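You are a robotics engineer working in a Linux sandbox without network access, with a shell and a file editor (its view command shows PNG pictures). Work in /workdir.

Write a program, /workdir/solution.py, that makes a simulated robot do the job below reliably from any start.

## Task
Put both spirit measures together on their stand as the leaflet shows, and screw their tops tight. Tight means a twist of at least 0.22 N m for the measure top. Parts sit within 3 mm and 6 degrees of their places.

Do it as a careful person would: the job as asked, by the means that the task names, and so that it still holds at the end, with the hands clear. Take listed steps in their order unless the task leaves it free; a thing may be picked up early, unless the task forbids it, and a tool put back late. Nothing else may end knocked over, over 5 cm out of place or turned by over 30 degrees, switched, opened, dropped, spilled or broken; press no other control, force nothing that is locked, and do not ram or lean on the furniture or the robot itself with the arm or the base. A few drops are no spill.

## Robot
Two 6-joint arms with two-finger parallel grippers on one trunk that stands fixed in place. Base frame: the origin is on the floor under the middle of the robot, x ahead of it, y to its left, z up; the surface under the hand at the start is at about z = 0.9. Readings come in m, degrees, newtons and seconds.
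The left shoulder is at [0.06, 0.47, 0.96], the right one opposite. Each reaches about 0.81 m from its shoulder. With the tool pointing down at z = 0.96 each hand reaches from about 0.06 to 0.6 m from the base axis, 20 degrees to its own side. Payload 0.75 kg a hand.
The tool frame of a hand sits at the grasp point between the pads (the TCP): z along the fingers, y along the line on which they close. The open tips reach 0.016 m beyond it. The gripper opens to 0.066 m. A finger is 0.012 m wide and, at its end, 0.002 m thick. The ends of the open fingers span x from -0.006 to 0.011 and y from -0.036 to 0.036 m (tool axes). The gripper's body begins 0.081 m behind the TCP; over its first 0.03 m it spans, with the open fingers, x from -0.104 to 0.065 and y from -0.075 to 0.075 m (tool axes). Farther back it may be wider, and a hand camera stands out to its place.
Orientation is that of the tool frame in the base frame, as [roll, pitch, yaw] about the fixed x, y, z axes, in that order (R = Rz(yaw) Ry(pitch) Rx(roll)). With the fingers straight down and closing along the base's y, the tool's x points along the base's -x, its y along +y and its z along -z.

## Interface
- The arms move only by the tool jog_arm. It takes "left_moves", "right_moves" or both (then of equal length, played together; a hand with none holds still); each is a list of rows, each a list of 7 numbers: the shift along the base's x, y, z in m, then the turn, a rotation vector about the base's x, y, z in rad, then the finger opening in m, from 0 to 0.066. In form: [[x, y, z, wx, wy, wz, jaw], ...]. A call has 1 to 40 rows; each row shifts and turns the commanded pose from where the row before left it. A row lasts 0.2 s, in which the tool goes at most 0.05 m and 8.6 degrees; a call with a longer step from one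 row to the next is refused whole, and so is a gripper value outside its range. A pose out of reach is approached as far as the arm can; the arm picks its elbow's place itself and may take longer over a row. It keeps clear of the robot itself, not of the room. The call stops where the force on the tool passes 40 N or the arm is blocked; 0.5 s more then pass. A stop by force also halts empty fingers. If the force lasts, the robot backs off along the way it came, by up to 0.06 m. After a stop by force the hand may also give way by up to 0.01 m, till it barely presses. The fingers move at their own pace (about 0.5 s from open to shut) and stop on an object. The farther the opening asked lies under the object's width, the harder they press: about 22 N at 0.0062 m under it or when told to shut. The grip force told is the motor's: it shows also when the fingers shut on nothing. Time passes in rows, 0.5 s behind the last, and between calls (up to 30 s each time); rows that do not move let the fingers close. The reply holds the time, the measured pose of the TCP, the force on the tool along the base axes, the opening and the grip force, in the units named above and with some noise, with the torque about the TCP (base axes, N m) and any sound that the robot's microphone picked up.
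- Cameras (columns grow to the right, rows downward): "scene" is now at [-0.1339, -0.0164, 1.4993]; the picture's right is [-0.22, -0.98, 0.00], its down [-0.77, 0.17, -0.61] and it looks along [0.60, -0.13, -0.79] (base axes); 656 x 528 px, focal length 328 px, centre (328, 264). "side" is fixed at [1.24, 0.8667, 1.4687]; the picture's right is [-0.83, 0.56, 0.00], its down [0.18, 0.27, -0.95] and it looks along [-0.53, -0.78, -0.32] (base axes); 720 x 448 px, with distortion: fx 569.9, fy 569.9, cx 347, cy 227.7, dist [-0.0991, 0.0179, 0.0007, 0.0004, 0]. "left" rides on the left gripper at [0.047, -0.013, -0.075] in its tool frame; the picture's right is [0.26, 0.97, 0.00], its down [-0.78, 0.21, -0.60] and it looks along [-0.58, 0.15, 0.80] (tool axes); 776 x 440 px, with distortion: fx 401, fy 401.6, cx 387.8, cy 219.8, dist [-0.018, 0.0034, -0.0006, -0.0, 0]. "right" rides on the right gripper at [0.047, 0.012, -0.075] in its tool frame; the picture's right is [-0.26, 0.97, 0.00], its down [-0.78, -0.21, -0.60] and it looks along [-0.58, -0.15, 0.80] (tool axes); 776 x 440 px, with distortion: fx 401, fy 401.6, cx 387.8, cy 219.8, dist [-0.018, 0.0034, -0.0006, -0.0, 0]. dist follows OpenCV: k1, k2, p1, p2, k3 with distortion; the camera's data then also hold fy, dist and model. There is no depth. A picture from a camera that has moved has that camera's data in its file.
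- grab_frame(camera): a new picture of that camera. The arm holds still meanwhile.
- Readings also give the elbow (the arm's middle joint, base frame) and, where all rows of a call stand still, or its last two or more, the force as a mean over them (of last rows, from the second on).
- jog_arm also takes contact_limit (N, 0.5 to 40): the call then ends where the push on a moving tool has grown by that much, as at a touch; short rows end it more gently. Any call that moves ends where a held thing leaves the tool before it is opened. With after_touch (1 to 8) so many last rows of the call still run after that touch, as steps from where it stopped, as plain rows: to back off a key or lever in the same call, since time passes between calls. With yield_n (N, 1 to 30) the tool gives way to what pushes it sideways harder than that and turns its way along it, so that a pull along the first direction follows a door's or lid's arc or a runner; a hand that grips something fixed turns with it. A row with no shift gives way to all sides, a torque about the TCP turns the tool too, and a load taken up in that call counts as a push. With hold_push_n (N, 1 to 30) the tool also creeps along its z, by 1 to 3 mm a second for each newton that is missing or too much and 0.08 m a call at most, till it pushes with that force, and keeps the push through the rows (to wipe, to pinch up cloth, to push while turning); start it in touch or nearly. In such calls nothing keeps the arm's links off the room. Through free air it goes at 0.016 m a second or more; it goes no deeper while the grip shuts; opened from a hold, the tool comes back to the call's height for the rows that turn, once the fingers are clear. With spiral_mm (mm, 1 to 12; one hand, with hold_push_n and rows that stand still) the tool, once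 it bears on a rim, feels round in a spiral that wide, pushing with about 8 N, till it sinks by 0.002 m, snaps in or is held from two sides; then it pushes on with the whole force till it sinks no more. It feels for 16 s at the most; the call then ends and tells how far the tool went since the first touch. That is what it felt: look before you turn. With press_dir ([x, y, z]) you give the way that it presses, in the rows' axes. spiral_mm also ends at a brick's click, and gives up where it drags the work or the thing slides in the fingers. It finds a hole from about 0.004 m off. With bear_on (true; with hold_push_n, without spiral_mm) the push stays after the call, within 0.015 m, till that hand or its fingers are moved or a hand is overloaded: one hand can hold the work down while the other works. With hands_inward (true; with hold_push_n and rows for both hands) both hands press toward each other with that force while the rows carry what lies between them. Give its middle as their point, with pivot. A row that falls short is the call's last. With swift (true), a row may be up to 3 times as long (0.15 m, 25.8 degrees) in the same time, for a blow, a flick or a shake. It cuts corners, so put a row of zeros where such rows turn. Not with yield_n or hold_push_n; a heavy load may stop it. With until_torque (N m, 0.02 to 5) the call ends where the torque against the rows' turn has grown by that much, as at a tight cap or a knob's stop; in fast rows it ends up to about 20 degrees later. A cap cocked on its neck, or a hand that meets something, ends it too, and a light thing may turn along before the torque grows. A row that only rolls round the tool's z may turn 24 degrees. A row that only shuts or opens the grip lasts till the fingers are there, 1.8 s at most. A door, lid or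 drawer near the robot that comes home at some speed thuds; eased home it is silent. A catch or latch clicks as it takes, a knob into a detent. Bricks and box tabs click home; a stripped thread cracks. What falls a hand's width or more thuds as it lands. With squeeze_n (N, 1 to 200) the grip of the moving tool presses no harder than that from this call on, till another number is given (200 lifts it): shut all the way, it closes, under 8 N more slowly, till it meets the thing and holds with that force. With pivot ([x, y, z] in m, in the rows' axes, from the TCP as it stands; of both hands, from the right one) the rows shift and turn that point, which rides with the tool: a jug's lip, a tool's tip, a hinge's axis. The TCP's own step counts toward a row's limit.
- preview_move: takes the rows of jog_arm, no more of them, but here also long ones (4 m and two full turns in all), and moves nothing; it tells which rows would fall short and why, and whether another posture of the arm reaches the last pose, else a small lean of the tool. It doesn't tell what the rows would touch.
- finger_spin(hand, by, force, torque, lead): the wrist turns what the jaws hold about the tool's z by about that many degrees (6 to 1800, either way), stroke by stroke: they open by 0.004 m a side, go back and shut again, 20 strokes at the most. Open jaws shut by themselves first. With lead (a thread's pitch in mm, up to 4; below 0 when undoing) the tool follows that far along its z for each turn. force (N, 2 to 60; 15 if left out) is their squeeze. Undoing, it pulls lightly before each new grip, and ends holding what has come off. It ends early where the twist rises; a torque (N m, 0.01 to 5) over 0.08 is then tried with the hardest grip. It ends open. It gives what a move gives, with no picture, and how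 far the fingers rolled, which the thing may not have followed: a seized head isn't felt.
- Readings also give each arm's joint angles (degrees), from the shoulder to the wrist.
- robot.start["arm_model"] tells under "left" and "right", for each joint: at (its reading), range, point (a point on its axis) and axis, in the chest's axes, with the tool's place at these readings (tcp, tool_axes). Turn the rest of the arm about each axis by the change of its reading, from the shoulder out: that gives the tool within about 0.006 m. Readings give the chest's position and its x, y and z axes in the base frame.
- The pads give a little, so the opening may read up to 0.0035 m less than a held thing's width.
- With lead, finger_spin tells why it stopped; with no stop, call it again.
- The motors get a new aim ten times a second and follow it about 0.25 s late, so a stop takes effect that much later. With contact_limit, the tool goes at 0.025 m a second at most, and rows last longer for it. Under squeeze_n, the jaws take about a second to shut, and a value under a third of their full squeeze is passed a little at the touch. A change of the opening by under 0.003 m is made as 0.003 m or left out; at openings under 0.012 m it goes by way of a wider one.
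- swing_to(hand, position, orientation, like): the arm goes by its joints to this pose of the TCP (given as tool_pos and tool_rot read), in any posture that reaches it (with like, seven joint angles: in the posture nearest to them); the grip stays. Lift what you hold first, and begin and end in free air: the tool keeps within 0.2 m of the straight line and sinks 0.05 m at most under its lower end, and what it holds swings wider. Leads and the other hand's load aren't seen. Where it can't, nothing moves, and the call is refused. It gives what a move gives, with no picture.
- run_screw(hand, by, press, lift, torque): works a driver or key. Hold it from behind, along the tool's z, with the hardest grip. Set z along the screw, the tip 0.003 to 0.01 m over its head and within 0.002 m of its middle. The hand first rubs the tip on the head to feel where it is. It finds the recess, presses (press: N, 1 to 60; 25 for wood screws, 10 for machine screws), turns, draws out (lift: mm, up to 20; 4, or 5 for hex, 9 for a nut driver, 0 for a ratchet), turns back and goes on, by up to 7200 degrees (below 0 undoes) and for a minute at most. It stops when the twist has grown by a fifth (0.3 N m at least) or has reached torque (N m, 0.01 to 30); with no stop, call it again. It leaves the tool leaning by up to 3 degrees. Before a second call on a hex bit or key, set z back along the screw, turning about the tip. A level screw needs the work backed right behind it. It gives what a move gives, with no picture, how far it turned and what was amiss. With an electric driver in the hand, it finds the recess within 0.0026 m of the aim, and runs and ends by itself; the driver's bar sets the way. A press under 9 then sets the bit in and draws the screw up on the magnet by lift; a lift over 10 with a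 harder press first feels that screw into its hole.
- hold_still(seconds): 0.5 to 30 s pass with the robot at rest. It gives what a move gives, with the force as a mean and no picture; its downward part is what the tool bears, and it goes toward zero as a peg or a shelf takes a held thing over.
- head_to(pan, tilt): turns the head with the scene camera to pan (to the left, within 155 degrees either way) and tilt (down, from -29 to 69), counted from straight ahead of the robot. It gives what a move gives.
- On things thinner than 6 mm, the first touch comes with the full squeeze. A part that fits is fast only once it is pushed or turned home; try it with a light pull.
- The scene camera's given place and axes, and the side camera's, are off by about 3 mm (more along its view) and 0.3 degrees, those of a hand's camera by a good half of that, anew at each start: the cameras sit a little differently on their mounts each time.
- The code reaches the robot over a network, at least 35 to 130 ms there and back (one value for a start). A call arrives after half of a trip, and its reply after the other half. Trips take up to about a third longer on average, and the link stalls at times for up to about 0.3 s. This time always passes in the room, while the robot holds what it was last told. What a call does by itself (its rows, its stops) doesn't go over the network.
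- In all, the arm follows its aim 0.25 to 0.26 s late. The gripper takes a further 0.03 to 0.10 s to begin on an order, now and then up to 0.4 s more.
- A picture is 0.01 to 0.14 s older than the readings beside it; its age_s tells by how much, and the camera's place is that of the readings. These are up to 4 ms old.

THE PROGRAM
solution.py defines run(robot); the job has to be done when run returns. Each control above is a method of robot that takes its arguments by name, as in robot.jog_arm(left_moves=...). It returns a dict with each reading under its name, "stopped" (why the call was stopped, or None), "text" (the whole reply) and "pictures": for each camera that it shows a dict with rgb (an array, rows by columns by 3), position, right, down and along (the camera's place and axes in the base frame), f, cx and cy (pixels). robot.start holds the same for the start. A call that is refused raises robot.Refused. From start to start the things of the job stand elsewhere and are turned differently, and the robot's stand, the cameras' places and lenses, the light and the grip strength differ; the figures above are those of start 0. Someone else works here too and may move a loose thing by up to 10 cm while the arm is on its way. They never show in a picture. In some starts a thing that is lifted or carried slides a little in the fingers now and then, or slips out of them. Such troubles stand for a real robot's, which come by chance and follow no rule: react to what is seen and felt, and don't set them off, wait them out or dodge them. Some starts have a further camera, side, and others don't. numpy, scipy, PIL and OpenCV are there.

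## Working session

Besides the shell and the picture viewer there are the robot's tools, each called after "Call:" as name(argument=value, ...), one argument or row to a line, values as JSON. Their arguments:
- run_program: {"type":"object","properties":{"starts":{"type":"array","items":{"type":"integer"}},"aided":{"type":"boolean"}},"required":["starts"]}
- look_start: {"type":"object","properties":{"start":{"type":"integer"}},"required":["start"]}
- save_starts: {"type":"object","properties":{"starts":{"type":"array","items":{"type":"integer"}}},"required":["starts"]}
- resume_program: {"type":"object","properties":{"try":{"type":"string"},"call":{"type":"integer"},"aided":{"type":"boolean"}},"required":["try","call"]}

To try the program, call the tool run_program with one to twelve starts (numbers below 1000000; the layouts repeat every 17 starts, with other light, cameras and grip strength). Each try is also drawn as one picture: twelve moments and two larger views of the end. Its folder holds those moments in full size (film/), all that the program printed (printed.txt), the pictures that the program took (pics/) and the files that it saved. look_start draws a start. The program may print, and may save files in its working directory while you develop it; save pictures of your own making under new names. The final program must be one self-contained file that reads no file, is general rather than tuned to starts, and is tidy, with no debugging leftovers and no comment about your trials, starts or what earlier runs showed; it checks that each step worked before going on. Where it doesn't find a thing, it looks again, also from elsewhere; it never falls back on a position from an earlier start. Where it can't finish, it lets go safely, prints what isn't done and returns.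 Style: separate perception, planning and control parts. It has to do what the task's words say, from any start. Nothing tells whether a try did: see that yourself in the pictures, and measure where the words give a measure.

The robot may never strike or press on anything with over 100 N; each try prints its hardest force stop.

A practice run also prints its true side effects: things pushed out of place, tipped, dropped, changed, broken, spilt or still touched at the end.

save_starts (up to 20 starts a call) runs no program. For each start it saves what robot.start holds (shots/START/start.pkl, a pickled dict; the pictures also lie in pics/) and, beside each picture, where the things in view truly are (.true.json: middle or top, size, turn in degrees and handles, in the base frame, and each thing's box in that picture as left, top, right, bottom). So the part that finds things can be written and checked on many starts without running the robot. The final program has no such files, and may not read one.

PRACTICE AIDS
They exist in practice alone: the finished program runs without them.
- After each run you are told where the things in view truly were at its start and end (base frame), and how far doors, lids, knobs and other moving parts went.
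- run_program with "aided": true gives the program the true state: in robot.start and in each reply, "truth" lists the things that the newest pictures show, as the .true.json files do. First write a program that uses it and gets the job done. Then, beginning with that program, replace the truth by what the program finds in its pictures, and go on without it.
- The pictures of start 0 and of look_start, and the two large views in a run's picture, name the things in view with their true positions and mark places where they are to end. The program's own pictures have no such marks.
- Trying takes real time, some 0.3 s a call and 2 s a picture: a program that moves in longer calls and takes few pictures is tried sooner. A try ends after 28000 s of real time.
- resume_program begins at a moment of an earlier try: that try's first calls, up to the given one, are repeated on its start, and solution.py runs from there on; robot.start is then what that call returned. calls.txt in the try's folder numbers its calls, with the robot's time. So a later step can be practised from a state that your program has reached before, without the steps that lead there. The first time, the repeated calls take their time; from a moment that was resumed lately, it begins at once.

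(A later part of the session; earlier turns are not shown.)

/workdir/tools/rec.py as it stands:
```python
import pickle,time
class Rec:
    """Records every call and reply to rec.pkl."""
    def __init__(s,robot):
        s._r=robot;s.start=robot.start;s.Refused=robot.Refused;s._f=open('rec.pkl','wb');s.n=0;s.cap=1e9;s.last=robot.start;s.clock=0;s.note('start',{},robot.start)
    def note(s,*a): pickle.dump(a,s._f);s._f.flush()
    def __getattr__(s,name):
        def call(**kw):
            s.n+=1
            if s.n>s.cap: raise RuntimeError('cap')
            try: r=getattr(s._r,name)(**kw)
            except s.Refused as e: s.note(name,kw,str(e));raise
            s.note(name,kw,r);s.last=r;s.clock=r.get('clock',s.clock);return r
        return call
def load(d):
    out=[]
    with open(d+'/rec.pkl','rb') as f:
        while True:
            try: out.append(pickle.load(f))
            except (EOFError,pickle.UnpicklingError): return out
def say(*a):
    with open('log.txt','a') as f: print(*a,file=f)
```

```bash
cd /workdir; cat src/b_models.py src/f_arm.py
```

```text
# ======================================================================================
# Models of the gripper, the parts and the stand
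# ======================================================================================

FULL_OPENING = 0.066
PAD = np.array([3, 0, 10]) * MM         # middle of the pads, in the tool's axes
TIPS = np.array([3, 0, 16]) * MM        # the same for the fingertips
LENS = np.array([47, 0, -75]) * MM      # about where the hand's camera is
FINGER_CORNERS = [(-1.7, 0, 16), (7.9, 0, 16), (-1.7, 2.7, 16), (7.9, 2.7, 16), (-33, 4, -81),
                  (28, 4, -81), (-33, 43, -81), (28, 43, -81)]
CARRIAGE_CORNERS = [(-15, 12, -38), (20, 12, -38), (-15, 90, -38), (20, 90, -38),
                    (-15, 2, -81), (30, 2, -81), (-15, 90, -81), (30, 90, -81)]
FINGER = {side: Hull(np.multiply(FINGER_CORNERS, (1, side, 1))) for side in (1, -1)}
CARRIAGE = {side: Hull(np.multiply(CARRIAGE_CORNERS, (1, side, 1))) for side in (1, -1)}
GRIPPER_BODY = [Box((-36, 40), (-75, 75), (-150, -81)), Box((-104, 0), (-45, 45), (-160, -104)),
                Box((30, 68), (-36, 36), (-120, -66)), Box((-45, 45), (-45, 45), (-245, -150))]
FOREARM_RADIUS = 0.04


def fingers(opening):
    return [FINGER[side].moved(np.array([0, side * opening / 2, 0])) for side in (1, -1)]


def blinkers(opening):
    """All that blocks the view of a hand's own camera."""
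    return fingers(opening) + [CARRIAGE[side].moved(np.array([0, side * opening / 2, 0]))
                               for side in (1, -1)]


class FingerTips:
    """The edges of the open fingers that stand out in the hand's own picture."""

    CORNERS = np.array([(-16.36, 4.03, -26.1), (-1.66, -0.17, 15.87), (7.91, -0.17, 15.87),
                        (7.91, 2.56, 15.87), (16.73, 20.2, -26.1)]) * MM

    def __init__(self, opening):
        sides = [(self.CORNERS + (0, opening / 2, 0)) * (1, side, 1) for side in (1, -1)]
        self.lines = [corners[[i, i + 1]] for corners in sides for i in (0, 1, 3)]

    def edges(self, eye, step):
        return along_lines(self.lines, step)

    def hides(self, points, eye):
        return np.zeros(len(points), bool)


@dataclass(eq=False)
class Kind:
    """A sort of part. Its frame is the middle of its underside, with z along its bore."""
    name: str
    shape: list
    grip: tuple                 # height and width at which it is gripped, in millimetres
    colour: tuple               # log brightness, redness and yellowness against the table
    spread: tuple               # how much these vary
    contrast: float = 0.75      # share of its outline that shows as edges
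    count: int = 2
    period: float = 0.0         # turn after which it looks the same again; 0 if it is round
    squash: float = 1.0         # share of its width that is left of it in a grip

    def squashed(self, opening):
        """Whether fingers with this opening have it pressed out of shape."""
        return self.squash < 1 and opening < 0.8 * self.width

    def __post_init__(self):
        self.skin = skin(self.shape, 4 * MM)
        self.height = self.skin[:, 2].max()
        self.radius = length(self.skin[:, :2]).max()
        self.width = self.grip[1] * MM
        self.girth = 2 * max(solid.radius for solid in self.shape if isinstance(solid, Tube))
        self.gripped = self.shape if self.squash == 1 else [Oval(self.shape[0], self.squash)]
        self.envelope = [Hull(self.skin * (1, self.squash, 1) / MM)]
        core = self.skin[length(self.skin[:, :2]) < (0.013 if self.period == np.pi else 0.033)]
        inward = (0.7, 0.7, 1) if self.height > 0.01 else 1
        self.probes = core[np.linspace(0, len(core) - 1, 14).astype(int)] * inward


BLACK = (-1.33, 0.025, 0.055), (0.22, 0.025, 0.035)
GLASSY = (-0.26, -0.07, -0.042), (0.12, 0.018, 0.022)
BAR = Kind("push bar", [Tube(0, 12.5, 12, bore=7.3), RoundedBox((8, 42.5), (-3.6, 3.6), (1.5, 9.5)),
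                        RoundedBox((-42.5, -8), (-3.6, 3.6), (1.5, 9.5))], (8, 24), *BLACK, period=np.pi)
SPRING = Kind("spring", [Tube(0, 18, 8.9, bore=7)], (9, 18), (-0.48, -0.01, -0.01), (0.14, 0.015, 0.014), 0.7)
BODY = Kind("valve body", [Tube(0, 8.5, 13.5, 21.1, 3.4), Tube(8.5, 14, 21.1, bore=3.4),
                           Tube(14, 23, 16.4, bore=3.4), Tube(23, 26, 16.4, 14.5, 3.4)], (22.5, 32.8), *BLACK)
RING = Kind("seal ring", [Tube(0, 5, 21.2, bore=17)], (4, 42.4), (-0.97, 0.85, 0.5), (0.2, 0.22, 0.16), 0.85,
            squash=0.5)
PLUNGER = Kind("plunger", [Tube(0, 4.5, 10.8, bore=3.4), Tube(4.5, 20, 6.9, bore=3.4)], (16, 13.8),
               (-0.32, 0.0, 0.022), (0.14, 0.015, 0.014), 0.8)
SHORT_CHAMBER = Kind("short chamber", [Tube(0, 42, 20.2, bore=16.7, clear=True)], (22, 40.4), *GLASSY, 0.55, 1)
TALL_CHAMBER = Kind("tall chamber", [Tube(0, 68, 20.2, bore=16.7, clear=True)], (30, 40.4), *GLASSY, 0.55, 1)
TOP = Kind("measure top", [Tube(0, 13, 22.2), Tube(13, 35.6, 6.9)], (9.5, 44.4), *BLACK)
CORK = Kind("cork collar", [Tube(0, 21, 12.4, 10.1, 7.2)], (9, 24), (-0.78, 0.23, 0.41), (0.18, 0.05, 0.08), 0.85)
PARTS = [BAR, SPRING, BODY, RING, PLUNGER, SHORT_CHAMBER, TALL_CHAMBER, TOP, CORK]
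CUP = Kind("cup", [Tube(0, 76, 29.5, 41, clear=True)], (38, 70), (-0.06, 0, 0), (0.15, 0.025, 0.025), 0.6)
UPRIGHT, ON_RAILS = pose(), pose((0, 0, 13 * MM))      # how parts rest; the rings are laid out on rails
RAILS = skin([Box((-14, 14), (-27, 27), (0, 13))], 4 * MM)
SLEEVE_TOP, SPIGOT_TOP = 52 * MM, 79 * MM
LEAD_IN = 12 * MM               # by how much a part clears a rod before it is lowered onto it


@dataclass(eq=False)
class Rod:
    name: str
    offset: float               # from the middle of the stand, along its length
    tip: float                  # height of its end above the table
    chamber: Kind

    def __post_init__(self):
        lid = 72 * MM + self.chamber.height
        self.seats = {BAR: 22 * MM, SPRING: 34.5 * MM, BODY: 53 * MM, RING: 67 * MM, PLUNGER: SPIGOT_TOP,
                      self.chamber: 72 * MM, TOP: lid, CORK: lid + 13 * MM}
        self.shape = moved([Tube(22, 52, 6.5), Tube(52, self.tip / MM - 0.3, 3)], self.at(0))

    def at(self, height):
        """A point on this rod, in the frame of the stand."""
        return np.array([self.offset, 0, height])

    def rims(self, kind):
        """The heights of the edges on which a part can catch on its way down."""
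        if kind in (BAR, SPRING):
            return [self.tip, SLEEVE_TOP]
        if kind in (RING, self.chamber):
            return [SPIGOT_TOP]
        return [self.summit(kind)]

    def mishaps(self, kind):
        """Frames, as seen from its seat, near which a part may lie that has not gone home."""
        lifts = sorted({min(max(rim - self.seats[kind], 0), 0.03) for rim in self.rims(kind)} | {6 * MM})
        angles = np.arange(0, kind.period, 30 * DEG) if kind.period else [0]
        frames = [pose((0, 0, lift), turn(2, angle)) for lift in lifts for angle in angles]
        hanging = pose((7 * MM, 0, 5 * MM), turn(1, 33 * DEG))
        return frames + [pose(rotation=turn(2, k * 45 * DEG)) @ hanging for k in range(8) if kind is RING]

    def summit(self, kind):
        """The height over which a part has to be lifted."""
        return self.seats[TOP] + TOP.height if kind is CORK else self.tip


SHORT_ROD = Rod("25 ml", -52 * MM, 126 * MM, SHORT_CHAMBER)
TALL_ROD = Rod("50 ml", 52 * MM, 152 * MM, TALL_CHAMBER)
RODS = [SHORT_ROD, TALL_ROD]
STAND = Kind("measure stand", [Box((-94.8, 94.8), (-34.5, 34.5), (0, 21.8))] + SHORT_ROD.shape + TALL_ROD.shape,
             (38, 13), (-0.5, -0.03, -0.05), (0.6, 0.1, 0.1), count=1, period=2 * np.pi)
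LEAFLET = [(kind, rod) for kind in PARTS for rod in RODS if kind in rod.seats]


# ======================================================================================
# Control
# ======================================================================================

class Setback(Exception):
    """Something did not go as planned; it is worth another try."""


class Bump(Setback):
    """A move was stopped."""


class Stuck(Exception):
    """The job cannot be finished."""


def sag_of(joints):
    """By how much the command leads the soft joints to hold the arm up."""
    upper, lower = np.sin(joints[1]), np.sin(joints[1] + joints[2])
    return -np.array([0, 0.016 * upper + 0.012 * lower, 0.006 * lower, 0, 0, 0])


class Arm:
    """Moves one arm through true poses, making up for the sag and the friction of its joints."""

    PLAY = np.array([3.0, 15.0, 6.0, 2.0, 3.0, 2.0]) * 1e-3    # command needed to start a joint

    def __init__(self, robot, rig, hand):
        self.robot, self.rig, self.hand = robot, rig, hand
        self.reply = self.command = self.slack = self.parked = None
        self.opening = FULL_OPENING
        self.load = ()          # the kind of the part in the fingers, and its frame in the tool's axes
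        self.accept(robot.start, restart=True)

    @property
    def joints(self):
        return inverse_kinematics(SHOULDER[self.hand], told_pose(self.reply, self.hand))

    @property
    def tool(self):
        return self.rig.true_tool(self.hand, self.joints)

    @property
    def part(self):
        """The frame of the part that it holds."""
        return self.tool @ self.load[1]

    @property
    def gap(self):
        return self.reply[self.hand + "_finger_gap"]

    @property
    def twist(self):
        """The torque with which the wrist rolls clockwise."""
        return -self.tool[:3, 2] @ self.reply[self.hand + "_torque"]

    @property
    def lead(self):
        """By how much the command is ahead of the hand."""
        return difference(told_pose(self.reply, self.hand), self.command)

    def accept(self, reply, restart=False):
        """Takes in a reply; after a stop the robot holds the pose that it has reached."""
        self.reply, self.parked = reply, False
        if restart or reply["stopped"]:
            self.command = forward_kinematics(SHOULDER[self.hand], self.joints + sag_of(self.joints))
            self.slack = np.zeros(6)

    def jog(self, rows, **options):
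        moves = [[*map(float, row), float(self.opening)] for row in rows]
        self.accept(self.robot.jog_arm(**{self.hand + "_moves": moves}, **options), "hold_push_n" in options)

    def follow(self, poses, rest=1, **options):
        """Goes through closely spaced poses."""
        shoulder, previous, rows = SHOULDER[self.hand], self.joints, []
        bias = inverse_kinematics(shoulder, self.command) - previous - sag_of(previous) - self.slack
        for joints in self.rig.joints_for(self.hand, np.array(poses)):
            self.slack = np.clip(self.slack + 12 * wrap(joints - previous), -self.PLAY, self.PLAY)
            command = forward_kinematics(shoulder, joints + sag_of(joints) + self.slack + bias)
            step = difference(self.command, command)
            count = int(max(length(step[:3]) / 0.048, length(step[3:]) / (8.4 * DEG))) + 1
            rows += [step / count] * count
            self.command, previous = command, joints
        rows += [np.zeros(6)] * rest
        for first in range(0, len(rows), 40):
            self.jog(rows[first:first + 40], **options)
            if self.reply["stopped"]:
                raise Bump(self.reply["stopped"])

    def move(self, target, pace=0.02, rest=1, **options):
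        """Goes along a straight line, by pace in each row."""
        self.follow(between(self.tool, target, pace)[1:], rest, **options)

    def settle(self, target, point, margin, tries=5):
        """Swings the wrist alone, which sticks least, until a point of the tool is over its place in the target."""
        for _ in range(tries):
            tool = self.tool
            wrist, nose = apply(tool, [(0, 0, -WRIST_TO_TCP), point])
            miss = (apply(target, point) - nose)[:2]
            if length(miss) < margin:
                break
            if length(miss) > 4 * MM:
                self.move(target, rest=2)
                continue
            swing = Rotation.from_rotvec(np.array([-miss[1], miss[0], 0]) / (nose - wrist)[2]).as_matrix()
            self.follow([pose(wrist + swing @ (tool[:3, 3] - wrist), swing @ tool[:3, :3])])

    def reach(self, target, point, margin, leeway=2 * MM):
        """Comes down to a pose in steps, since a long one tends to overshoot."""
        self.move(raised(target, 6 * MM), 0.01, 2)
        self.settle(raised(target, 6 * MM), point, 2 * MM, 2)
        for _ in range(3):
            self.move(target, 0.003, 2)
            self.settle(target, point, margin)
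            if abs(self.tool[2, 3] - target[2, 3]) < leeway:
                break

    def rise_to(self, target, pace=0.012):
        """Goes up to a pose, and again if the soft joints have left it short."""
        for _ in range(3):
            self.move(target, pace)
            if self.tool[2, 3] > target[2, 3] - 5 * MM:
                break

    def ease(self, lead):
        """Takes the command back to a lead that it had before, so that the hand stops pushing."""
        self.jog([(lead - self.lead) / 3] * 3)

    def set_fingers(self, opening, **options):
        self.opening = min(opening, FULL_OPENING)
        self.jog([np.zeros(6)] * 2, **options)

    def press(self, force, **options):
        """Creeps straight down until it pushes with a force."""
        self.jog([np.zeros(6)] * 2, hold_push_n=force, press_dir=[0, 0, -1], **options)

    def roll(self, angle, pace=8 * DEG, rest=2, **options):
        """Rolls the wrist clockwise by an angle; tells whether a torque has stopped it."""
        angles = np.linspace(0, angle, int(abs(angle) / pace) + 2)[1:]
        try:
            self.follow(self.tool @ pose(np.zeros((len(angles), 3)), turn(2, angles)), rest, **options)
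        except Bump:
            if "the torque grew" not in self.reply["stopped"]:
                raise
        return bool(self.reply["stopped"])

    def look(self):
        view = View(self.robot.grab_frame(camera=self.hand)["pictures"][self.hand], self.hand, self.gap)
        view.blockers.append((blinkers(self.gap), inverse(self.rig.camera_on_hand(self.hand))))
        return view
```

```bash
cd /workdir; ls runs/043_start173 | head -80 | tr '\n' ' '; echo; cat runs/043_start173/log.txt | cut -c1-220 | head -150
```

```text
c0039.ck c0072.ck c0211.ck calls.txt film film.png log.txt o0042_see.jpg o0044_see.jpg o0049_held.jpg o0051_held.jpg o0051_stand.jpg o0072_seat.jpg o0072_stand.jpg o0075_see.jpg o0077_see.jpg o0086_held.jpg o0088_held.jpg o0095_see.jpg o0097_see.jpg o0102_held.jpg o0104_held.jpg o0110_see.jpg o0112_see.jpg o0117_held.jpg o0119_held.jpg o0126_see.jpg o0128_see.jpg o0133_held.jpg o0135_held.jpg o0142_see.jpg o0144_see.jpg o0150_held.jpg o0152_held.jpg o0160_stand.jpg o0172_stand.jpg o0174_stand.jpg o0185_stand.jpg o0187_stand.jpg o0198_stand.jpg o0200_stand.jpg o0211_stand.jpg o0214_see.jpg o0216_see.jpg o0222_held.jpg o0224_held.jpg o0232_see.jpg o0240_see.jpg o0242_see.jpg o0250_see.jpg o0252_see.jpg o0263_see.jpg o0265_see.jpg o0270_held.jpg o0272_held.jpg o0279_see.jpg o0281_see.jpg o0297_see.jpg o0299_see.jpg o0317_see.jpg o0319_see.jpg o0338_held.jpg o0340_held.jpg o0340_review.jpg o0344_held.jpg o0352_see.jpg o0358_see.jpg o0360_see.jpg o0366_held.jpg o0368_held.jpg pics printed.txt rec.pkl solution.py 
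  33    65   discover 14 14 doubt [('plunger', array([530.3, 305.8])), ('plunger', array([422.3, -77.3]))]
  33    65   discover 14 [] doubt [('plunger', array([522.9, 303.6])), ('plunger', array([419.1, -78.3]))]
  36   101   discover 1 ['plunger'] doubt []
  39   108   discover 1 ['plunger'] doubt []
  39   108   cups [array([ 692.7, -152.7]), array([700.5, 447.6])]
  39   108 survey 16 [555.5  65.6 277. ] cpu 90
  39   108 == push bar 25 ml
  39   108 pick push bar left [424.1 118. ] [ 2.7 35. ]
  42   126   see 0.98 (0.39) (0.30) [-2.   2.3  0.4] 
  44   130   see 0.99 (0.29) (0.30) [-0.3  0.4  0.8] 
  46   133   reach 2 [ 0.3 -0.   0.3]
  49   137   held 0.57 0.64 [-0.  -0.2 -0.5  0.1 -0.1  1.6] gap 23.3
  51   140   held 0.60 0.58 [-0.4 -0.3 -0.5 -0.2  0.8 -0.7] gap 23.3
  51   140   stand 2mm sup 0.80 share 0.39 off 0.9 yaw 0.3
  59   152   reach 7 [ 1.2 -0.6  2.2]
  60   154   rim 126 [0.7 1.2 6.2] -> [ 1.4  1.8 -5.8]
  64   160   reach 4 [ 0.6  0.2 -0. ]
  66   165   ~ 3s dz -8.6 stopped in row 2 (left hand): it sank and bears again, or is held from two sides; the commanded pose is now th ['the left tool went since the first touch: [-0.0017, 0.0018, -0.0086]']
  66   165   rim 52 [-0.1  0.6  4. ] -> [ -1.    0.4 -11. ]
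  67   167   let go [-1.   0.5 24.3] gap 23.3
  72   174   stand 2mm sup 0.81 share 0.93 off 1.3 yaw 0.1
  72   174   seat 1.11 [-0.6  0.  -0.3  0.9  0.9 -0.7] []
  72   174 == bring
  72   174 pick tall chamber right [ 592.5 -175.2] [ 0. 30.]
  75   186   see 1.11 (0.84) [-1.9 -1.2  1.3] 
  77   188   see 1.46 (0.09) [-0.6 -0.1  0.9] 
  82   196   reach 5 [-0.3 -0.4 -0.1]
  86   200   held 0.53 0.61 [-1.1  0.1  0.2  0.1  0.8  0. ] gap 39.4
  88   202   held 0.59 0.62 [-0.  -0.   1.7 -0.3 -1.3 -0. ] gap 39.4
  90   206   let go z 1.5 gap 39.5
  93   210   down [ 593.2 -261.9]
  93   210 pick cork collar right [ 415.2 -372. ] [ 0. 10.]
  95   215   see 1.02 [-0.1 -0.1 -0. ] 
  97   217   see 0.99 [-0.2 -0.1  0.5] 
  99   220   reach 2 [ 0.  -0.6  0.2]
 102   223   held 0.76 0.78 [ 0.3 -0.2  0.4  1.1  0.4 -0. ] gap 22.7
 104   225   held 0.75 0.75 [ 0.2  0.   0.2  0.1 -2.5  0. ] gap 22.7
 106   228   let go z 0.8 gap 22.6
 108   231   down [ 450.3 -419.8]
 108   231 pick cork collar right [ 434.2 -168.1] [ 0. 10.]
 110   237   see 1.02 [ 0.  -0.2 -0.2] 
 112   239   see 0.96 [-0.1 -0.2  0. ] 
 114   242   reach 2 [ 0.5 -0.9  0.1]
 117   245   held 0.74 0.84 [ 0.5 -0.1  1.1  3.4 -2.3  0.5] gap 22.8
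 119   247   held 0.79 0.80 [ 0.   0.  -0.  -0.1 -0.1  0. ] gap 22.8
 121   251   let go z -0.4 gap 22.8
 124   254   down [ 411.3 -140.3]
 124   254 pick valve body right [ 425.6 -230.3] [ 0. 10.]
 126   259   see 1.06 (0.64) [-0.3 -0.4  0.7] 
 128   261   see 1.06 (0.70) [-0.2 -0.3  0.8] 
 130   265   reach 2 [ 0.8 -0.2 -0.3]
 133   268   held 0.70 0.72 [-0.4  0.1 -0.   0.1 -0.3  0. ] gap 31.6
 135   273   held 0.73 0.75 [-0.   0.   0.2  0.1 -0.2  0. ] gap 31.6
 137   277   let go z 1.4 gap 31.6
 140   280   down [ 591.3 -369.7]
 140   280 pick measure top right [ 557.6 -100.9] [ 0. 30.]
 142   286   see 0.94 (0.44) [-0.9 -0.9  0.3] 
 144   288   see 0.85 (0.36) [-0.   0.3 -0.1] 
 146   292   reach 2 [-0.  -0.6  0.1]
 150   296   held 0.58 0.63 [-0.   0.   0.1 -0.1  0.6 -0. ] gap 43.7
 152   303   held 0.56 0.57 [-0.1 -0.2  0.  -0.5  0.2  0. ] gap 43.7
 154   306   let go z 1.9 gap 43.7
 157   310   down [ 560.1 -450.9]
 157   310 drag left 25 ml [ 10.8 -89.3   0. ]
 160   319   stand 2mm sup 0.78 share 0.95 off 0.4 yaw -0.0
 172   350   stand 2mm sup 0.81 share 0.97 off 3.3 yaw 2.5
 172   350   dragged [  12.3  -83.6 -359.8]
 172   350 drag right 50 ml [ -63.7 -101.7    0. ]
 174   352   stand 2mm sup 0.81 share 0.97 off 0.2 yaw -0.0
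 185   373   stand 2mm sup 0.38 share 0.98 off 4.1 yaw 0.7
 185   373   stand 10mm sup 0.83 share 0.95 off 16.8 yaw 10.8
 185   373   dragged [-52.6 -99.1 -11.8]
 185   373 drag right 50 ml [ -64.  -101.5    0. ]
 187   375   stand 2mm sup 0.83 share 0.96 off 0.7 yaw 0.0
 198   398   stand 2mm sup 0.83 share 1.00 off 8.6 yaw 4.3
 198   398   dragged [ -57.2 -105.1  -11.6]
 198   398 drag right 50 ml [ -3.5 -29.8   0. ]
 200   400   stand 2mm sup 0.83 share 0.96 off 0.5 yaw 0.0
 211   420   stand 2mm sup 0.82 share 0.94 off 2.2 yaw 1.5
 211   420   dragged [ -5.7 -34.2   4.2]
 211   420 == push bar 50 ml
 211   420 pick push bar left [577.7 420.2] [ 0.3 35. ]
 214   428   see 1.04 (0.24) (0.25) [-1.3  0.6  0.6] 
 216   430   see 1.09 (0.19) (0.20) [-3.   0.4  2.6] 
 219   435   reach 3 [ 0.2 -0.5  1. ]
 222   439   held 0.62 0.62 [-0.1  0.3  0.5 -0.4 -1.4  0.7] gap 24.1
 224   444   held 0.67 0.67 [-0.2 -0.  -0.  -0.4 -1.2  0.5] gap 24.1
 226   448   let go z -0.3 gap 24.1
 229   452   down [519.8 -21.5]
 229   452 pick push bar right [519.8 -21.5] [-37.1  35. ]
 232   466   see 0.00 (0.00) (0.00) [0. 0. 0.] []
 232   466 !! Setback pick_up the part is not where it was
 232   466   draw back
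 236   471 ?? search push bar
 238   474   discover 1 ['push bar'] doubt []
 238   474    found after 1 [(array([493.8,  19.2, 105.2]), [1.0, 0.0])]
 238   474 pick push bar right [493.8  19.2] [20.9 35. ]
 240   480   see 0.63 (0.47) (0.63) [-3.6  6.6  1.3] 
 242   485   see 0.00 (0.00) (0.00) [ 0.3  1.8 -0.9] []
 242   485 !! Setback pick_up the part is not where it was
 242   485   draw back
 245   490 ?? search push bar
 248   501   discover 1 ['push bar'] doubt []
 248   501    found after 1 [(array([539. ,  52.3, 119.7]), [1.0, 0.0])]
 248   501 pick push bar left [539.   52.3] [16.9 35. ]
 250   507   see 0.91 (0.32) (0.23) [-2.3  1.5  0.5] 
 252   510   see 0.96 (0.27) (0.30) [-0.4 -0.2  1. ] 
 256   518 !! stop stopped in row 8 (left hand): the force on the tool passed its limit at 41 N (the readings are from 
 256   518 !! Bump reach stopped in row 8 (left hand): the force on the tool passed its limit at 41 N (the readings are from after the stop); the commanded pose is now the measured one
 256   518   draw back
 261   529 pick spring left [474.  118.6] [ 0. 10.]
 263   545   see 0.90 (0.76) [-0.5  1.9  0.6] 
 265   548   see 0.96 (0.64) [-0.2  1.6  0. ] 
 267   551   reach 2 [0.6 0.3 0.4]
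 270   554   held 0.62 0.69 [ 0.  0.  0.  0. -0. -0.] gap 17.9
 272   556   held 0.62 0.73 [ 0.  0.  0.  0. -0. -0.] gap 17.9
 274   560   let go z 0.0 gap 17.8
 277   564   down [450.9 149.8]
 277   564 pick spring left [471.5  63.1] [ 0. 20.]
 279   566   see 1.12 (0.80) [ 2.7  9.4 -0.7] 
 281   569   see 1.03 (0.73) [ 2.4 -0.6 -0.3] 
 290   582 !! stop stopped in row 7 (left hand): the force on the tool passed its limit at 46 N (the readings are from 
 290   582 !! Bump reach stopped in row 7 (left hand): the force on the tool passed its limit at 46 N (the readings are from after the stop); the commanded pose is now the measured one
 290   582   draw back
 295   593 pick spring left [475.9  72.4] [ 0. 30.]
 297   605   see 1.02 (0.74) [ 0.1 -1.  -0.8] 
 299   608   see 0.91 (0.67) [ 0.2 -0.2 -0.5] 
 310   622 !! stop stopped in row 6 (left hand): the force on the tool passed its limit at 44 N (the readings are from 
 310   622 !! Bump reach stopped in row 6 (left hand): the force on the tool passed its limit at 44 N (the readings are from after the stop); the commanded pose is now the measured one
 310   622   draw back
 315   633 pick spring left [475.5  72.2] [ 0. 20.]
 317   646   see 1.08 (0.73) [-0.2 -0.9 -0.9] 
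 319   648   see 1.03 (0.65) [ 0.7 -0.  -0.8] 
 327   661   reach 8 [ 0.2 -0.3 14.4]
 328   663 !! stop stopped in row 1 (left hand): the force on the tool passed its limit at 42 N (the readings are from 
 329   664 !! close missed
 335   671   reach 6 [ 0.3 -0.9  0.7]
 338   674   held 0.41 0.46 [ 0.  0.  0.  0. -0. -0.] gap 17.0
 340   678   held 0.45 0.50 [ 0.  0.  0.  0. -0. -0.] gap 17.0
 340   678 !! review: moved near [410. -20.]
 340   678 !! Setback set_down something has been moved near the hand
 340   678   draw back
 344   685   held 0.42 0.48 [ 0.  0.  0.  0. -0. -0.] gap 16.9
 346   689   let go z -0.7 gap 16.9
 349   693   down [433.1  91.5]
 349   693 pick spring right [433.1  91.5] [ 0. 35.]
 352   706   see 0.16 (0.21) [-5.4  6.7  1.9] []
 352   706 !! Setback pick_up the part is not where it was
 352   706   draw back
 356   713 pick plunger right [402.  -62.3] [-15.  10.]
```

```bash
cd /workdir; cat tools/harness.py; cat tools/mock.py
```

```text
"""Dev only: logging, overlays and checkpoints round the real program."""
import pickle,os,time,functools,traceback
import numpy as np,cv2,lib
from lib import *
from rec import Rec,say
np.set_printoptions(precision=1,suppress=True,linewidth=200)
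def consts():
    C={('K',k.name):k for k in PARTS+[STAND,CUP]}|{('R',r.name):r for r in RODS}
    for k in PARTS:
        for i,r in enumerate(rests_of(k)): C['rest',k.name,i]=r
    return C
def save(obj,robot,name):
    ids={id(v):k for k,v in consts().items()};ids[id(robot)]=('robot',)
    class P(pickle.Pickler):
        def persistent_id(s,o): return ids.get(id(o))
    with open(name+'.ck','wb') as f: P(f).dump(obj)
def restore(path,robot):
    C=consts()
    class U(pickle.Unpickler):
        def persistent_load(s,k): return robot if k==('robot',) else C[k]
    j=U(open(path,'rb')).load()
    if hasattr(j,'bench'): j.bench.__dict__.setdefault('cups',[Thing(CUP,p,UPRIGHT) for p in pickle.load(open(os.path.dirname(path)+'/cups.pkl','rb'))] if os.path.exists(os.path.dirname(path)+'/cups.pkl') and not os.environ.get('NOCUPS') else [])
    return j
def overlay(view,items,name=None,crop=None,zoom=1):
    im=cv2.resize(np.ascontiguousarray(view.picture.rgb[...,::-1]),None,fx=zoom,fy=zoom,interpolation=cv2.INTER_CUBIC)
    for shape,frame,col in items:
        p,n,s=view.outline(shape,frame,4.0)
        for u in view.project(apply(frame,p)): cv2.circle(im,tuple(int(v) for v in (u+.5)*zoom),0 if zoom<2 else 1,col,-1)
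    if crop: im=im[crop[1]*zoom:crop[3]*zoom,crop[0]*zoom:crop[2]*zoom]
    if name: cv2.imwrite(name,im,[cv2.IMWRITE_JPEG_QUALITY,92])
    return im
G={};U=np.r_[[MM]*3,[DEG]*3]
def hook(cls,name,before=None,after=None):
    f=getattr(cls,name)
    @functools.wraps(f)
    def g(*a,**k):
        c=before(*a,**k) if before else None
        try: r=f(*a,**k)
        except (Setback,Stuck) as e:
            if not hasattr(e,'told'): e.told=1;log('!!',type(e).__name__,name,str(e)[:160])
            raise
        if after: after(r,c,*a,**k)
        return r
    setattr(cls,name,g)
def log(*a): r=G['robot'];say(f"{r.n:4d} {r.clock:5.0f}",*a)
def shot(v,items,tag): overlay(v,items,f"o{G['robot'].n:04d}_{tag}.jpg")
def truth(kind,p,rad=.05):
    return [(t['centre'],t['yaw'],t['tilt']) for t in G['robot'].last.get('truth',[]) if t['name']==kind.name and length(np.array(t['centre'][:2])-p[:2])<rad]
def instrument():
    GREEN=(0,255,0);loc=lib.locate
    def locate(*a,**k): f=loc(*a,**k);G.setdefault('fits',[]).append(f);G['fits']=G['fits'][-4:];return f
    lib.locate=locate
    def ck(j,tag):
        if not j.loaded_arm(): save(j,G['robot'],f"c{G['robot'].n:04d}")
        log('==',tag)
    hook(Job,'mount',lambda j,k,r:k in j.bench.stacks[r] or ck(j,f'{k.name} {r.name}'))
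    hook(Job,'bring_stand',lambda j:j.planner.within_reach(j.main,j.bench.stand.place,.003) or ck(j,'bring'))
    hook(Job,'survey',after=lambda r,c,j:log('survey',len(j.bench.loose),j.bench.stand.place*(1000,1000,1/DEG),f'cpu {time.process_time():.0f}'))
    hook(Bench,'note_cups',after=lambda r,c,b,*a:log('  cups',[t.place[:2]*1000 for t in b.cups]))
    hook(Bench,'discover',lambda b,*a:len(b.loose),lambda r,c,b,v,*a:log('  discover',len(v),[t.kind.name for t in b.loose[c:]] if len(b.loose)-c<4 else len(b.loose)-c,'doubt',[(t.kind.name,t.place[:2]*1000) for t in r[:3]]))
    hook(Job,'search',lambda j,k,*a:log('?? search',k.name),lambda r,c,j,k,*a:log('   found after',len(r),[(t.place*(1000,1000,1/DEG),t.rest[2,2:].round(3).tolist()) for t in j.bench.of_kind(k)]))
    hook(Job,'pick_up',lambda j,p:log('pick',p.thing.kind.name,p.hand,p.thing.place[:2]*1000,stance_of(p.hand,p.frame@p.grasp)[3:]/DEG),lambda r,c,j,p:None)
    hook(Job,'set_down',after=lambda r,c,j,*a,**k:log('  down',j.bench.loose[-1].place[:2]*1000))
    hook(Job,'drag',lambda j,r,h,w,s:log('drag',h,r.name,s*1000) or j.bench.stand.place.copy(),lambda r,c,j,*a:log('  dragged',(j.bench.stand.place-c)*(1000,1000,1/DEG)))
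    hook(Bench,'review',after=lambda r,c,b,v,p:r and (log('!! review: moved near',p[:2]*1000),shot(v,[(t.kind.shape,b.seen_from(v,t.frame),GREEN) for t in b.loose],'review')))
    hook(Arm,'accept',lambda a,r,restart=False:r.get('stopped') and not restart and 'torque grew' not in r['stopped'] and log('!! stop',r['stopped'][:100]))
    hook(Job,'put_on',lambda j,a,r:save(j,G['robot'],f"c{G['robot'].n:04d}p") if a.load[0] in (TOP,RING,CORK) else None)
    for n in ('advance','finish','look_at_load','shift_stand'): hook(Job,n)
    hook(Job,'straighten',lambda j,h,t:log('!! straighten',h,stance_of(h,t)[3:]/DEG))
    hook(Job,'tamp',lambda j,r,f:log('!! tamp'))
    hook(Job,'close_on',after=lambda r,c,j,a,k,t:r or log('!! close missed'))
    hook(Job,'draw_back',lambda j:log('  draw back'))
    def off(j,a):
        p=apply(inverse(j.bench.stand.frame),a.part[:3,3]);p[0]-=np.sign(p[0])*.052;return p/MM
    hook(Job,'pass_rim',lambda j,a,rim,d:off(j,a),lambda r,c,j,a,rim,d:log('  rim',f'{rim/MM:.0f}',c-(0,0,rim/MM),'->',off(j,a)-(0,0,rim/MM)))
    hook(Job,'let_go',lambda j,a,r:log('  let go',off(j,a) if length(off(j,a)[:2])<20 else f'z {j.height_of(a)/MM:.1f}',f'gap {a.gap/MM:.1f}') if a.load else 0)
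    def told(r,c,a,*x,**k):
        t=[l for l in a.reply['text'].split('\n') if not l.startswith(('left_','right_','chest','head','clock','right joints','left joints','stopped'))]
        log('  ~',f"{a.reply['clock']-c[0]:.0f}s dz {(a.tool[2,3]-c[1])/MM:.1f}",str(a.reply['stopped'])[:110],t)
    def topst(j,a,rod,tag): log('  '+tag,(a.tool[:3,3]-apply(j.bench.stand.frame,rod.at(rod.seats[TOP])))/MM,f'q6 {a.joints[5]/DEG:.0f} gap {a.gap/MM:.1f} tw {a.twist:.2f}')
    hook(Job,'grip_top',lambda j,a,rod,y:G.update(top=(j,a,rod)),lambda r,c,j,a,rod,y:topst(j,a,rod,'grip'))
    hook(Arm,'roll',after=lambda r,c,a,ang,*x,**k:topst(*G['top'],f' roll {ang/DEG:.0f} {"STOP"*r}'))
    hook(Arm,'reach',lambda *a:G['robot'].n,lambda r,c,a,t,p,*x:log('  reach',G['robot'].n-c,(apply(a.tool,p)-apply(t,p))/MM))
    for n in ('press',): hook(Arm,n,lambda a,*x,**k:(a.reply['clock'],a.tool[2,3]),told)
    def conf(r,c,b,v,t):
        L=lookalikes(t.kind);F=G['fits'][-1-len(L):];f=F[0];m=f.support/t.kind.contrast;log('  see',f'{m:.2f}',*[f'({o.support/k.contrast:.2f})' for o,k in zip(F[1:],L)],((b.rig.camera(v)@f.frame)[:3,3]-c[:3,3])/MM,'' if r else truth(t.kind,t.place,.15));shot(v,[(t.kind.shape,f.frame,GREEN)],'see')
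    hook(Bench,'confirm',lambda b,v,t:t.frame,conf)
    def held(r,c,b,v,k,h):
        if r is None: log('  held NONE');shot(v,[],'held');return
        log('  held',*[f'{f.support:.2f}' for f in G['fits'][-2:]],difference(np.eye(4),inverse(h)@r)/U,f'gap {v.opening/MM:.1f}');shot(v,[(k.shape if v.opening>.8*k.width else k.gripped,inverse(b.rig.camera_on_hand(v.hand))@r,GREEN)],'held')
    hook(Bench,'sight_held',after=held)
    def st(r,c,b,v,s,sp): log('  stand',f'{s/MM:.0f}mm sup {r.support:.2f} share {r.share:.2f} off {b.rods_moved(v,r)/MM:.1f}',f'yaw {wrap(heading(b.rig.camera(v)@r.frame)-b.stand.place[2])/DEG:.1f}');shot(v,[(b.assembly(),r.frame,(0,0,255))],'stand')
    hook(Bench,'fit_stand',after=st)
    def mo(r,c,b,v,k,rod,*a,**kw):
        log('  seat',f'{r[0]:.2f}',difference(np.eye(4),r[1])/U,truth(k,apply(b.stand.frame,rod.at(0)),.03));shot(b.behind_stand(v),[(k.shape,b.seen_from(v,b.stand.frame@pose(rod.at(rod.seats[k])))@r[1],GREEN)],'seat')
    hook(Bench,'sight_mounted',after=mo)
def main(robot,checkpoint=None,body=None,cap=None):
    robot=G['robot']=Rec(robot);instrument()
    if checkpoint:
        job=restore('/workdir/runs/'+checkpoint+'.ck',robot);job.__dict__.setdefault('put_over',None);job.__dict__.setdefault('tamped',False);job.__dict__.setdefault('vain_searches',0);robot.n=int(os.path.basename(checkpoint)[1:5])
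        Job.__init__=lambda j,r:j.__dict__.update(job.__dict__);Job.survey=lambda j:None
    if body: Job.work=body
    robot.cap=robot.n+(cap or (150 if checkpoint else 1300))
    try: lib.run(robot)
    except Exception: say(traceback.format_exc());print('CRASH')
    log('end',f'cpu {time.process_time():.0f}')
"""mock.py CK [seed p]: runs the whole Job on an ideal robot with faked perception (with failures of chance p), to catch crashes."""
import sys,os,pickle; sys.path[:0]=['/workdir','/workdir/tools']
os.environ['OMP_NUM_THREADS']=os.environ['OPENBLAS_NUM_THREADS']='1'
import harness,lib; from lib import *
ck=sys.argv[1];seed=int(sys.argv[2]) if len(sys.argv)>2 else 0;p=float(sys.argv[3]) if len(sys.argv)>3 else 0
rng=np.random.default_rng(seed);bad=lambda k=1:rng.random()<p*k
start=pickle.load(open('/workdir/runs/'+ck.split('/')[0]+'/rec.pkl','rb'))[2]
W={'width':.013,'turned':0};lost=[]
class Mock:
    class Refused(Exception): pass
    def __init__(s): s.start=start;s.t=0;s.pose=None
    def reply(s,**k):
        r={'clock':s.t,'stopped':None,'text':'','pictures':{}}
        for h in HANDS: r[h+'_tool_pos']=s.pose[h][:3,3];r[h+'_tool_rot']=Rotation.from_matrix(s.pose[h][:3,:3]).as_euler('xyz',degrees=True);r[h+'_finger_gap']=s.gap[h]
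        for h in HANDS: r[h+'_torque']=np.array([0,0,0.03+max(W['turned']-1090,0)*.016*(s.gap[h]<.05)])
        return r|k
    def jog_arm(s,**k):
        for h in HANDS:
            rows=k.get(h+'_moves',[]);assert len(rows)<=40
            for r in rows:
                r=np.array(r);assert length(r[:3])<=.05 and length(r[3:6])<=8.6*DEG and 0<=r[6]<=.066,r
                s.pose[h]=nudged(s.pose[h],r[:6]);s.t+=.2
                if 'until_torque' in k:
                    W['turned']-=r[5]/DEG
                    if W['turned']>1098 and k['until_torque']<.2: return s.reply(stopped='the torque grew')
                s.gap[h]=r[6] or (W['width'] if s.gap[h] and not bad(.02) else 0)
        s.t+=.6
        return s.reply(stopped='mock stop' if bad(.1) else None)
    def grab_frame(s,camera): return s.reply(pictures={camera:start['pictures'][camera]})
    def head_to(s,**k): return s.reply()
    def hold_still(s,**k): return s.reply()
    def finger_spin(s,hand,by,**k):
        assert 6<=by<=1800;by=min(by,1120-W['turned']);W['turned']+=by;s.pose[hand]=s.pose[hand]@pose(rotation=turn(2,by*DEG));s.gap[hand]=.052;s.t+=15
        return s.reply(stopped='rose to the torque' if W['turned']>=1119 else None)|{'fingers rolled':by}
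m=Mock()
def init(j):
    if m.pose is None: m.pose={h:a.command.copy() for h,a in j.arms.items()};m.gap={h:.066 for h in HANDS}
    for a in j.arms.values(): a.reply=m.reply();a.slack*=0
Arm.PLAY=Arm.PLAY*0;lib.sag_of=lambda q:0*q
def pk(j,pick):
    W['width']=pick.thing.kind.width*pick.thing.kind.squash-.001;W['thing']=pick.thing
    if pick.thing.kind is TOP: W['turned']=0
harness.hook(Job,'pick_up',pk);harness.hook(Job,'drag',lambda *a:W.update(width=.012));harness.hook(Job,'work',init)
fit=Fit(pose((0,0,.1)),np.zeros((6,7)),1,1);harness.G['fits']=[fit]*4;harness.overlay=lambda *a,**k:0;harness.save=lambda *a:0
def confirm(b,v,t):
    if bad(): b.loose.remove(t);return False
    return True
def discover(b,views,low,high,needed=.8):
    t=W.get('thing')
    if t and b.missing(t.kind) and not t.rod and not bad(4): b.loose.append(t)
    elif t and b.missing(t.kind) and t.rod: b.loose.append(Thing(t.kind,np.r_[b.bare[rng.integers(len(b.bare))],0],UPRIGHT))
    return [Thing(t.kind,t.place+(.02,0,0),UPRIGHT)] if t and b.missing(t.kind) else []
Bench.confirm=confirm;Bench.discover=discover;Bench.review=lambda *a:bad();Bench.sight_held=lambda b,v,k,h:nudged(h,rng.normal(size=6)*[.001,.0002,.001,.005,.02,.01])
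Bench.stand_in_place=lambda *a:not bad();Bench.track_stand=lambda *a:not bad();Bench.find_stand=lambda *a:True;Bench.stand_seen_by=lambda *a:not bad()
Bench.sight_mounted=lambda b,v,k,r:(np.float64(.3 if bad(2) else 1),pose((0,0,.01 if bad(3) else 0)))
Bench.covers=lambda b,v,pts:length(pts-pts[:1])<.1 if len(pts) else np.zeros(0,bool)
d=f'/tmp/mock{seed}';os.makedirs(d,exist_ok=True);os.chdir(d);open('log.txt','w')
harness.Rec.note=lambda *a:0
harness.main(m,ck,cap=3000);print(ck,seed,m.t.__round__(),'s',sum('!!' in l for l in open('log.txt')),'setbacks')
```

View /workdir/runs/043_start173/film.png

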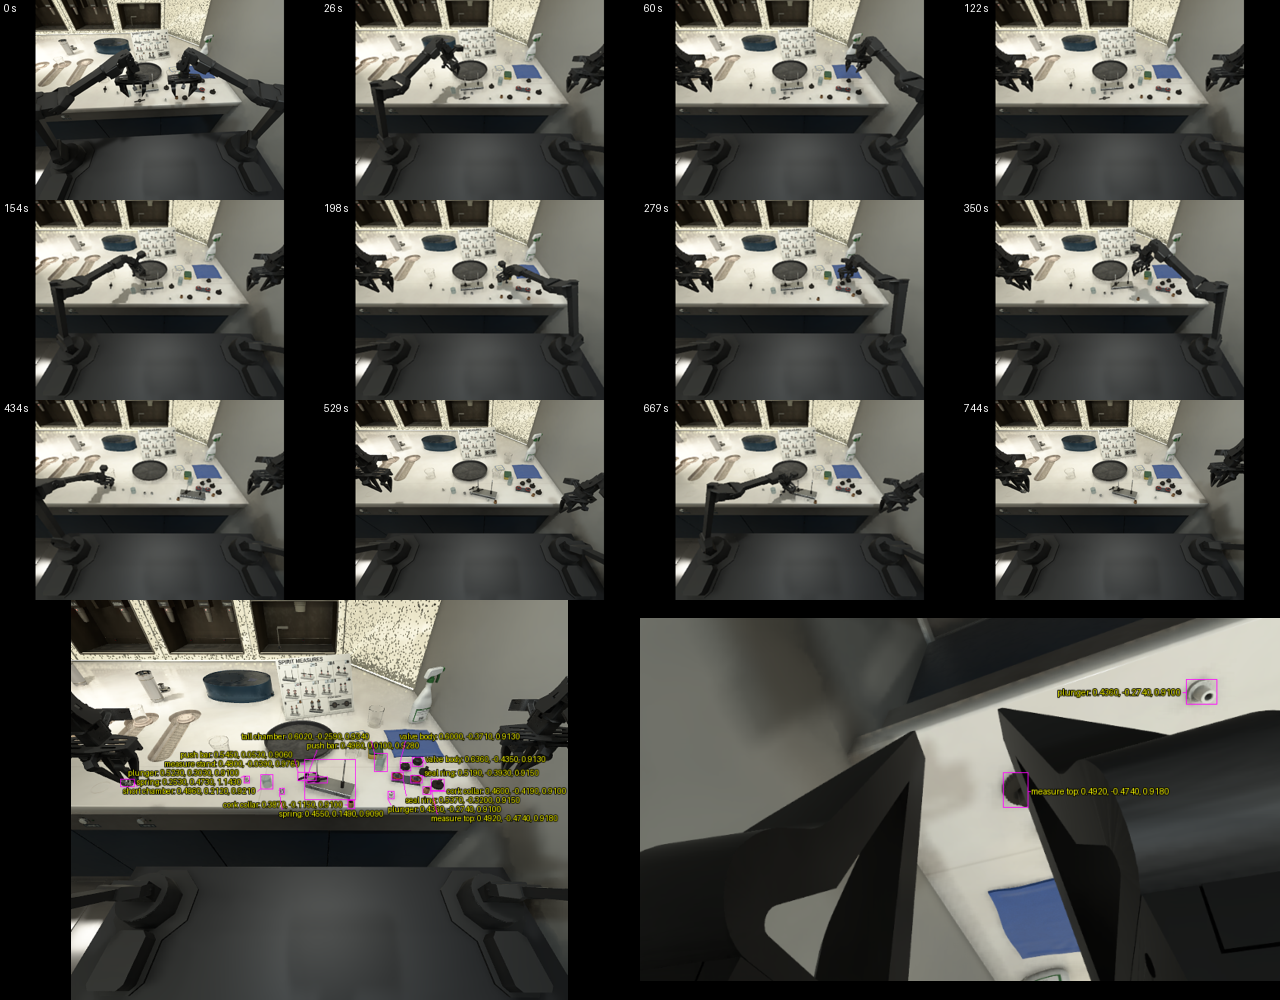

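```bash
cd /workdir; cat tools/mont.py; ls runs/043_start173/pics | tr '\n' ' ' | cut -c1-2500; cat runs/043_start173/printed.txt | cut -c1-600; tail -22 runs/043_start173/log.txt | cut -c1-200
```

```text
import sys
from PIL import Image, ImageDraw
def mont(files,out,cols=2,rot=False,scale=1,crop=None):
    ims=[Image.open(f).convert('RGB') for f in files]
    if crop: ims=[i.crop(crop) for i in ims]
    if rot: ims=[i.rotate(180) for i in ims]
    if scale!=1: ims=[i.resize((int(i.width*scale),int(i.height*scale)),Image.LANCZOS) for i in ims]
    w=max(i.width for i in ims);h=max(i.height for i in ims)
    M=Image.new('RGB',(w*cols,h*((len(ims)+cols-1)//cols)))
    for k,i in enumerate(ims):
        ImageDraw.Draw(i).text((3,3),files[k].split('/')[-1],fill=(255,255,0))
        M.paste(i,((k%cols)*w,(k//cols)*h))
    M.save(out)
if __name__=='__main__':
    import argparse
    a=argparse.ArgumentParser();a.add_argument('f',nargs='+');a.add_argument('-o',default='/workdir/view/m.png');a.add_argument('-c',type=int,default=2);a.add_argument('-r',action='store_true');a.add_argument('-s',type=float,default=1);a.add_argument('--crop',type=int,nargs=4)
    a=a.parse_args();mont(a.f,a.o,a.c,a.r,a.s,a.crop)
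000_left.json 000_left.png 000_right.json 000_right.png 000_scene.json 000_scene.png 000_side.json 000_side.png 006_scene.json 006_scene.png 009_left.json 009_left.png 011_left.json 011_left.png 014_left.json 014_left.png 016_left.json 016_left.png 019_left.json 019_left.png 021_left.json 021_left.png 024_left.json 024_left.png 028_right.json 028_right.png 030_right.json 030_right.png 033_right.json 033_right.png 035_right.json 035_right.png 038_right.json 038_right.png 040_right.json 040_right.png 043_right.json 043_right.png 047_left.json 047_left.png 051_right.json 051_right.png 055_left.json 055_left.png 058_left.json 058_left.png 064_left.json 064_left.png 066_left.json 066_left.png 091_left.json 091_left.png 095_right.json 095_right.png 097_right.json 097_right.png 107_right.json 107_right.png 109_right.json 109_right.png 117_right.json 117_right.png 119_right.json 119_right.png 125_right.json 125_right.png 127_right.json 127_right.png 134_right.json 134_right.png 136_right.json 136_right.png 141_right.json 141_right.png 143_right.json 143_right.png 151_right.json 151_right.png 153_right.json 153_right.png 159_right.json 159_right.png 161_right.json 161_right.png 169_right.json 169_right.png 171_right.json 171_right.png 178_right.json 178_right.png 180_right.json 180_right.png 189_left.json 189_left.png 203_right.json 203_right.png 205_right.json 205_right.png 217_right.json 217_right.png 219_right.json 219_right.png 231_right.json 231_right.png 233_right.json 233_right.png 245_right.json 245_right.png 248_left.json 248_left.png 250_left.json 250_left.png 257_left.json 257_left.png 259_left.json 259_left.png 268_right.json 268_right.png 274_right.json 274_right.png 276_right.json 276_right.png 279_right.json 279_right.png 285_left.json 285_left.png 287_left.json 287_left.png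 290_left.json 290_left.png 299_scene.json 299_scene.png 301_left.json 301_left.png 303_left.json 303_left.png 308_left.json 308_left.png 310_left.json 310_left.png 318_left.json 318_left.png 320_left.json 320_left.png 335_scene.json 335_scene.png 337_left.json 337_left.png 339_left.json 339_left.png 356_scene.json 356_scene.png 358_left.json 358_left.png 360_left.json 360_left.png 380_left.json 380_left.png 382_left.json 382_left.png 386_left.json 386_left.png 395_right.json 395_right.png 401_right.json 401_right.png 403_right.json 403_right.png 409_right.json 409_right.png 411_right.json 411_right.png 
Cannot finish: no push bar can be brought to the 50 ml rod
Not done: push bar on the 50 ml rod, spring on the 25 ml rod, spring on the 50 ml rod, valve body on the 25 ml rod, valve body on the 50 ml rod, seal ring on the 25 ml rod, seal ring on the 50 ml rod, plunger on the 25 ml rod, plunger on the 50 ml rod, short chamber on the 25 ml rod, tall chamber on the 50 ml rod, measure top on the 25 ml rod, measure top on the 50 ml rod, cork collar on the 25 ml rod, cork collar on the 50 ml rod
 338   674   held 0.41 0.46 [ 0.  0.  0.  0. -0. -0.] gap 17.0
 340   678   held 0.45 0.50 [ 0.  0.  0.  0. -0. -0.] gap 17.0
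 340   678 !! review: moved near [410. -20.]
 340   678 !! Setback set_down something has been moved near the hand
 340   678   draw back
 344   685   held 0.42 0.48 [ 0.  0.  0.  0. -0. -0.] gap 16.9
 346   689   let go z -0.7 gap 16.9
 349   693   down [433.1  91.5]
 349   693 pick spring right [433.1  91.5] [ 0. 35.]
 352   706   see 0.16 (0.21) [-5.4  6.7  1.9] []
 352   706 !! Setback pick_up the part is not where it was
 352   706   draw back
 356   713 pick plunger right [402.  -62.3] [-15.  10.]
 358   717   see 0.94 (0.63) [ 0.9 -2.1 -0.4] 
 360   719   see 0.97 (0.67) [-0.5  0.1  0.3] 
 363   724   reach 3 [-0.9 -0.2 -0.3]
 366   727   held 0.66 0.68 [-0.1 -0.2 -0.2  0.1  1.5 -0. ] gap 12.8
 368   732   held 0.67 0.64 [ 0.4  0.4 -0.1  0.3 -2.6  0. ] gap 12.8
 370   736   let go z -0.0 gap 12.8
 373   739   down [ 427.4 -275.5]
 373   739 !! Stuck advance no push bar can be brought to the 50 ml rod
 374   744 end cpu 165
```

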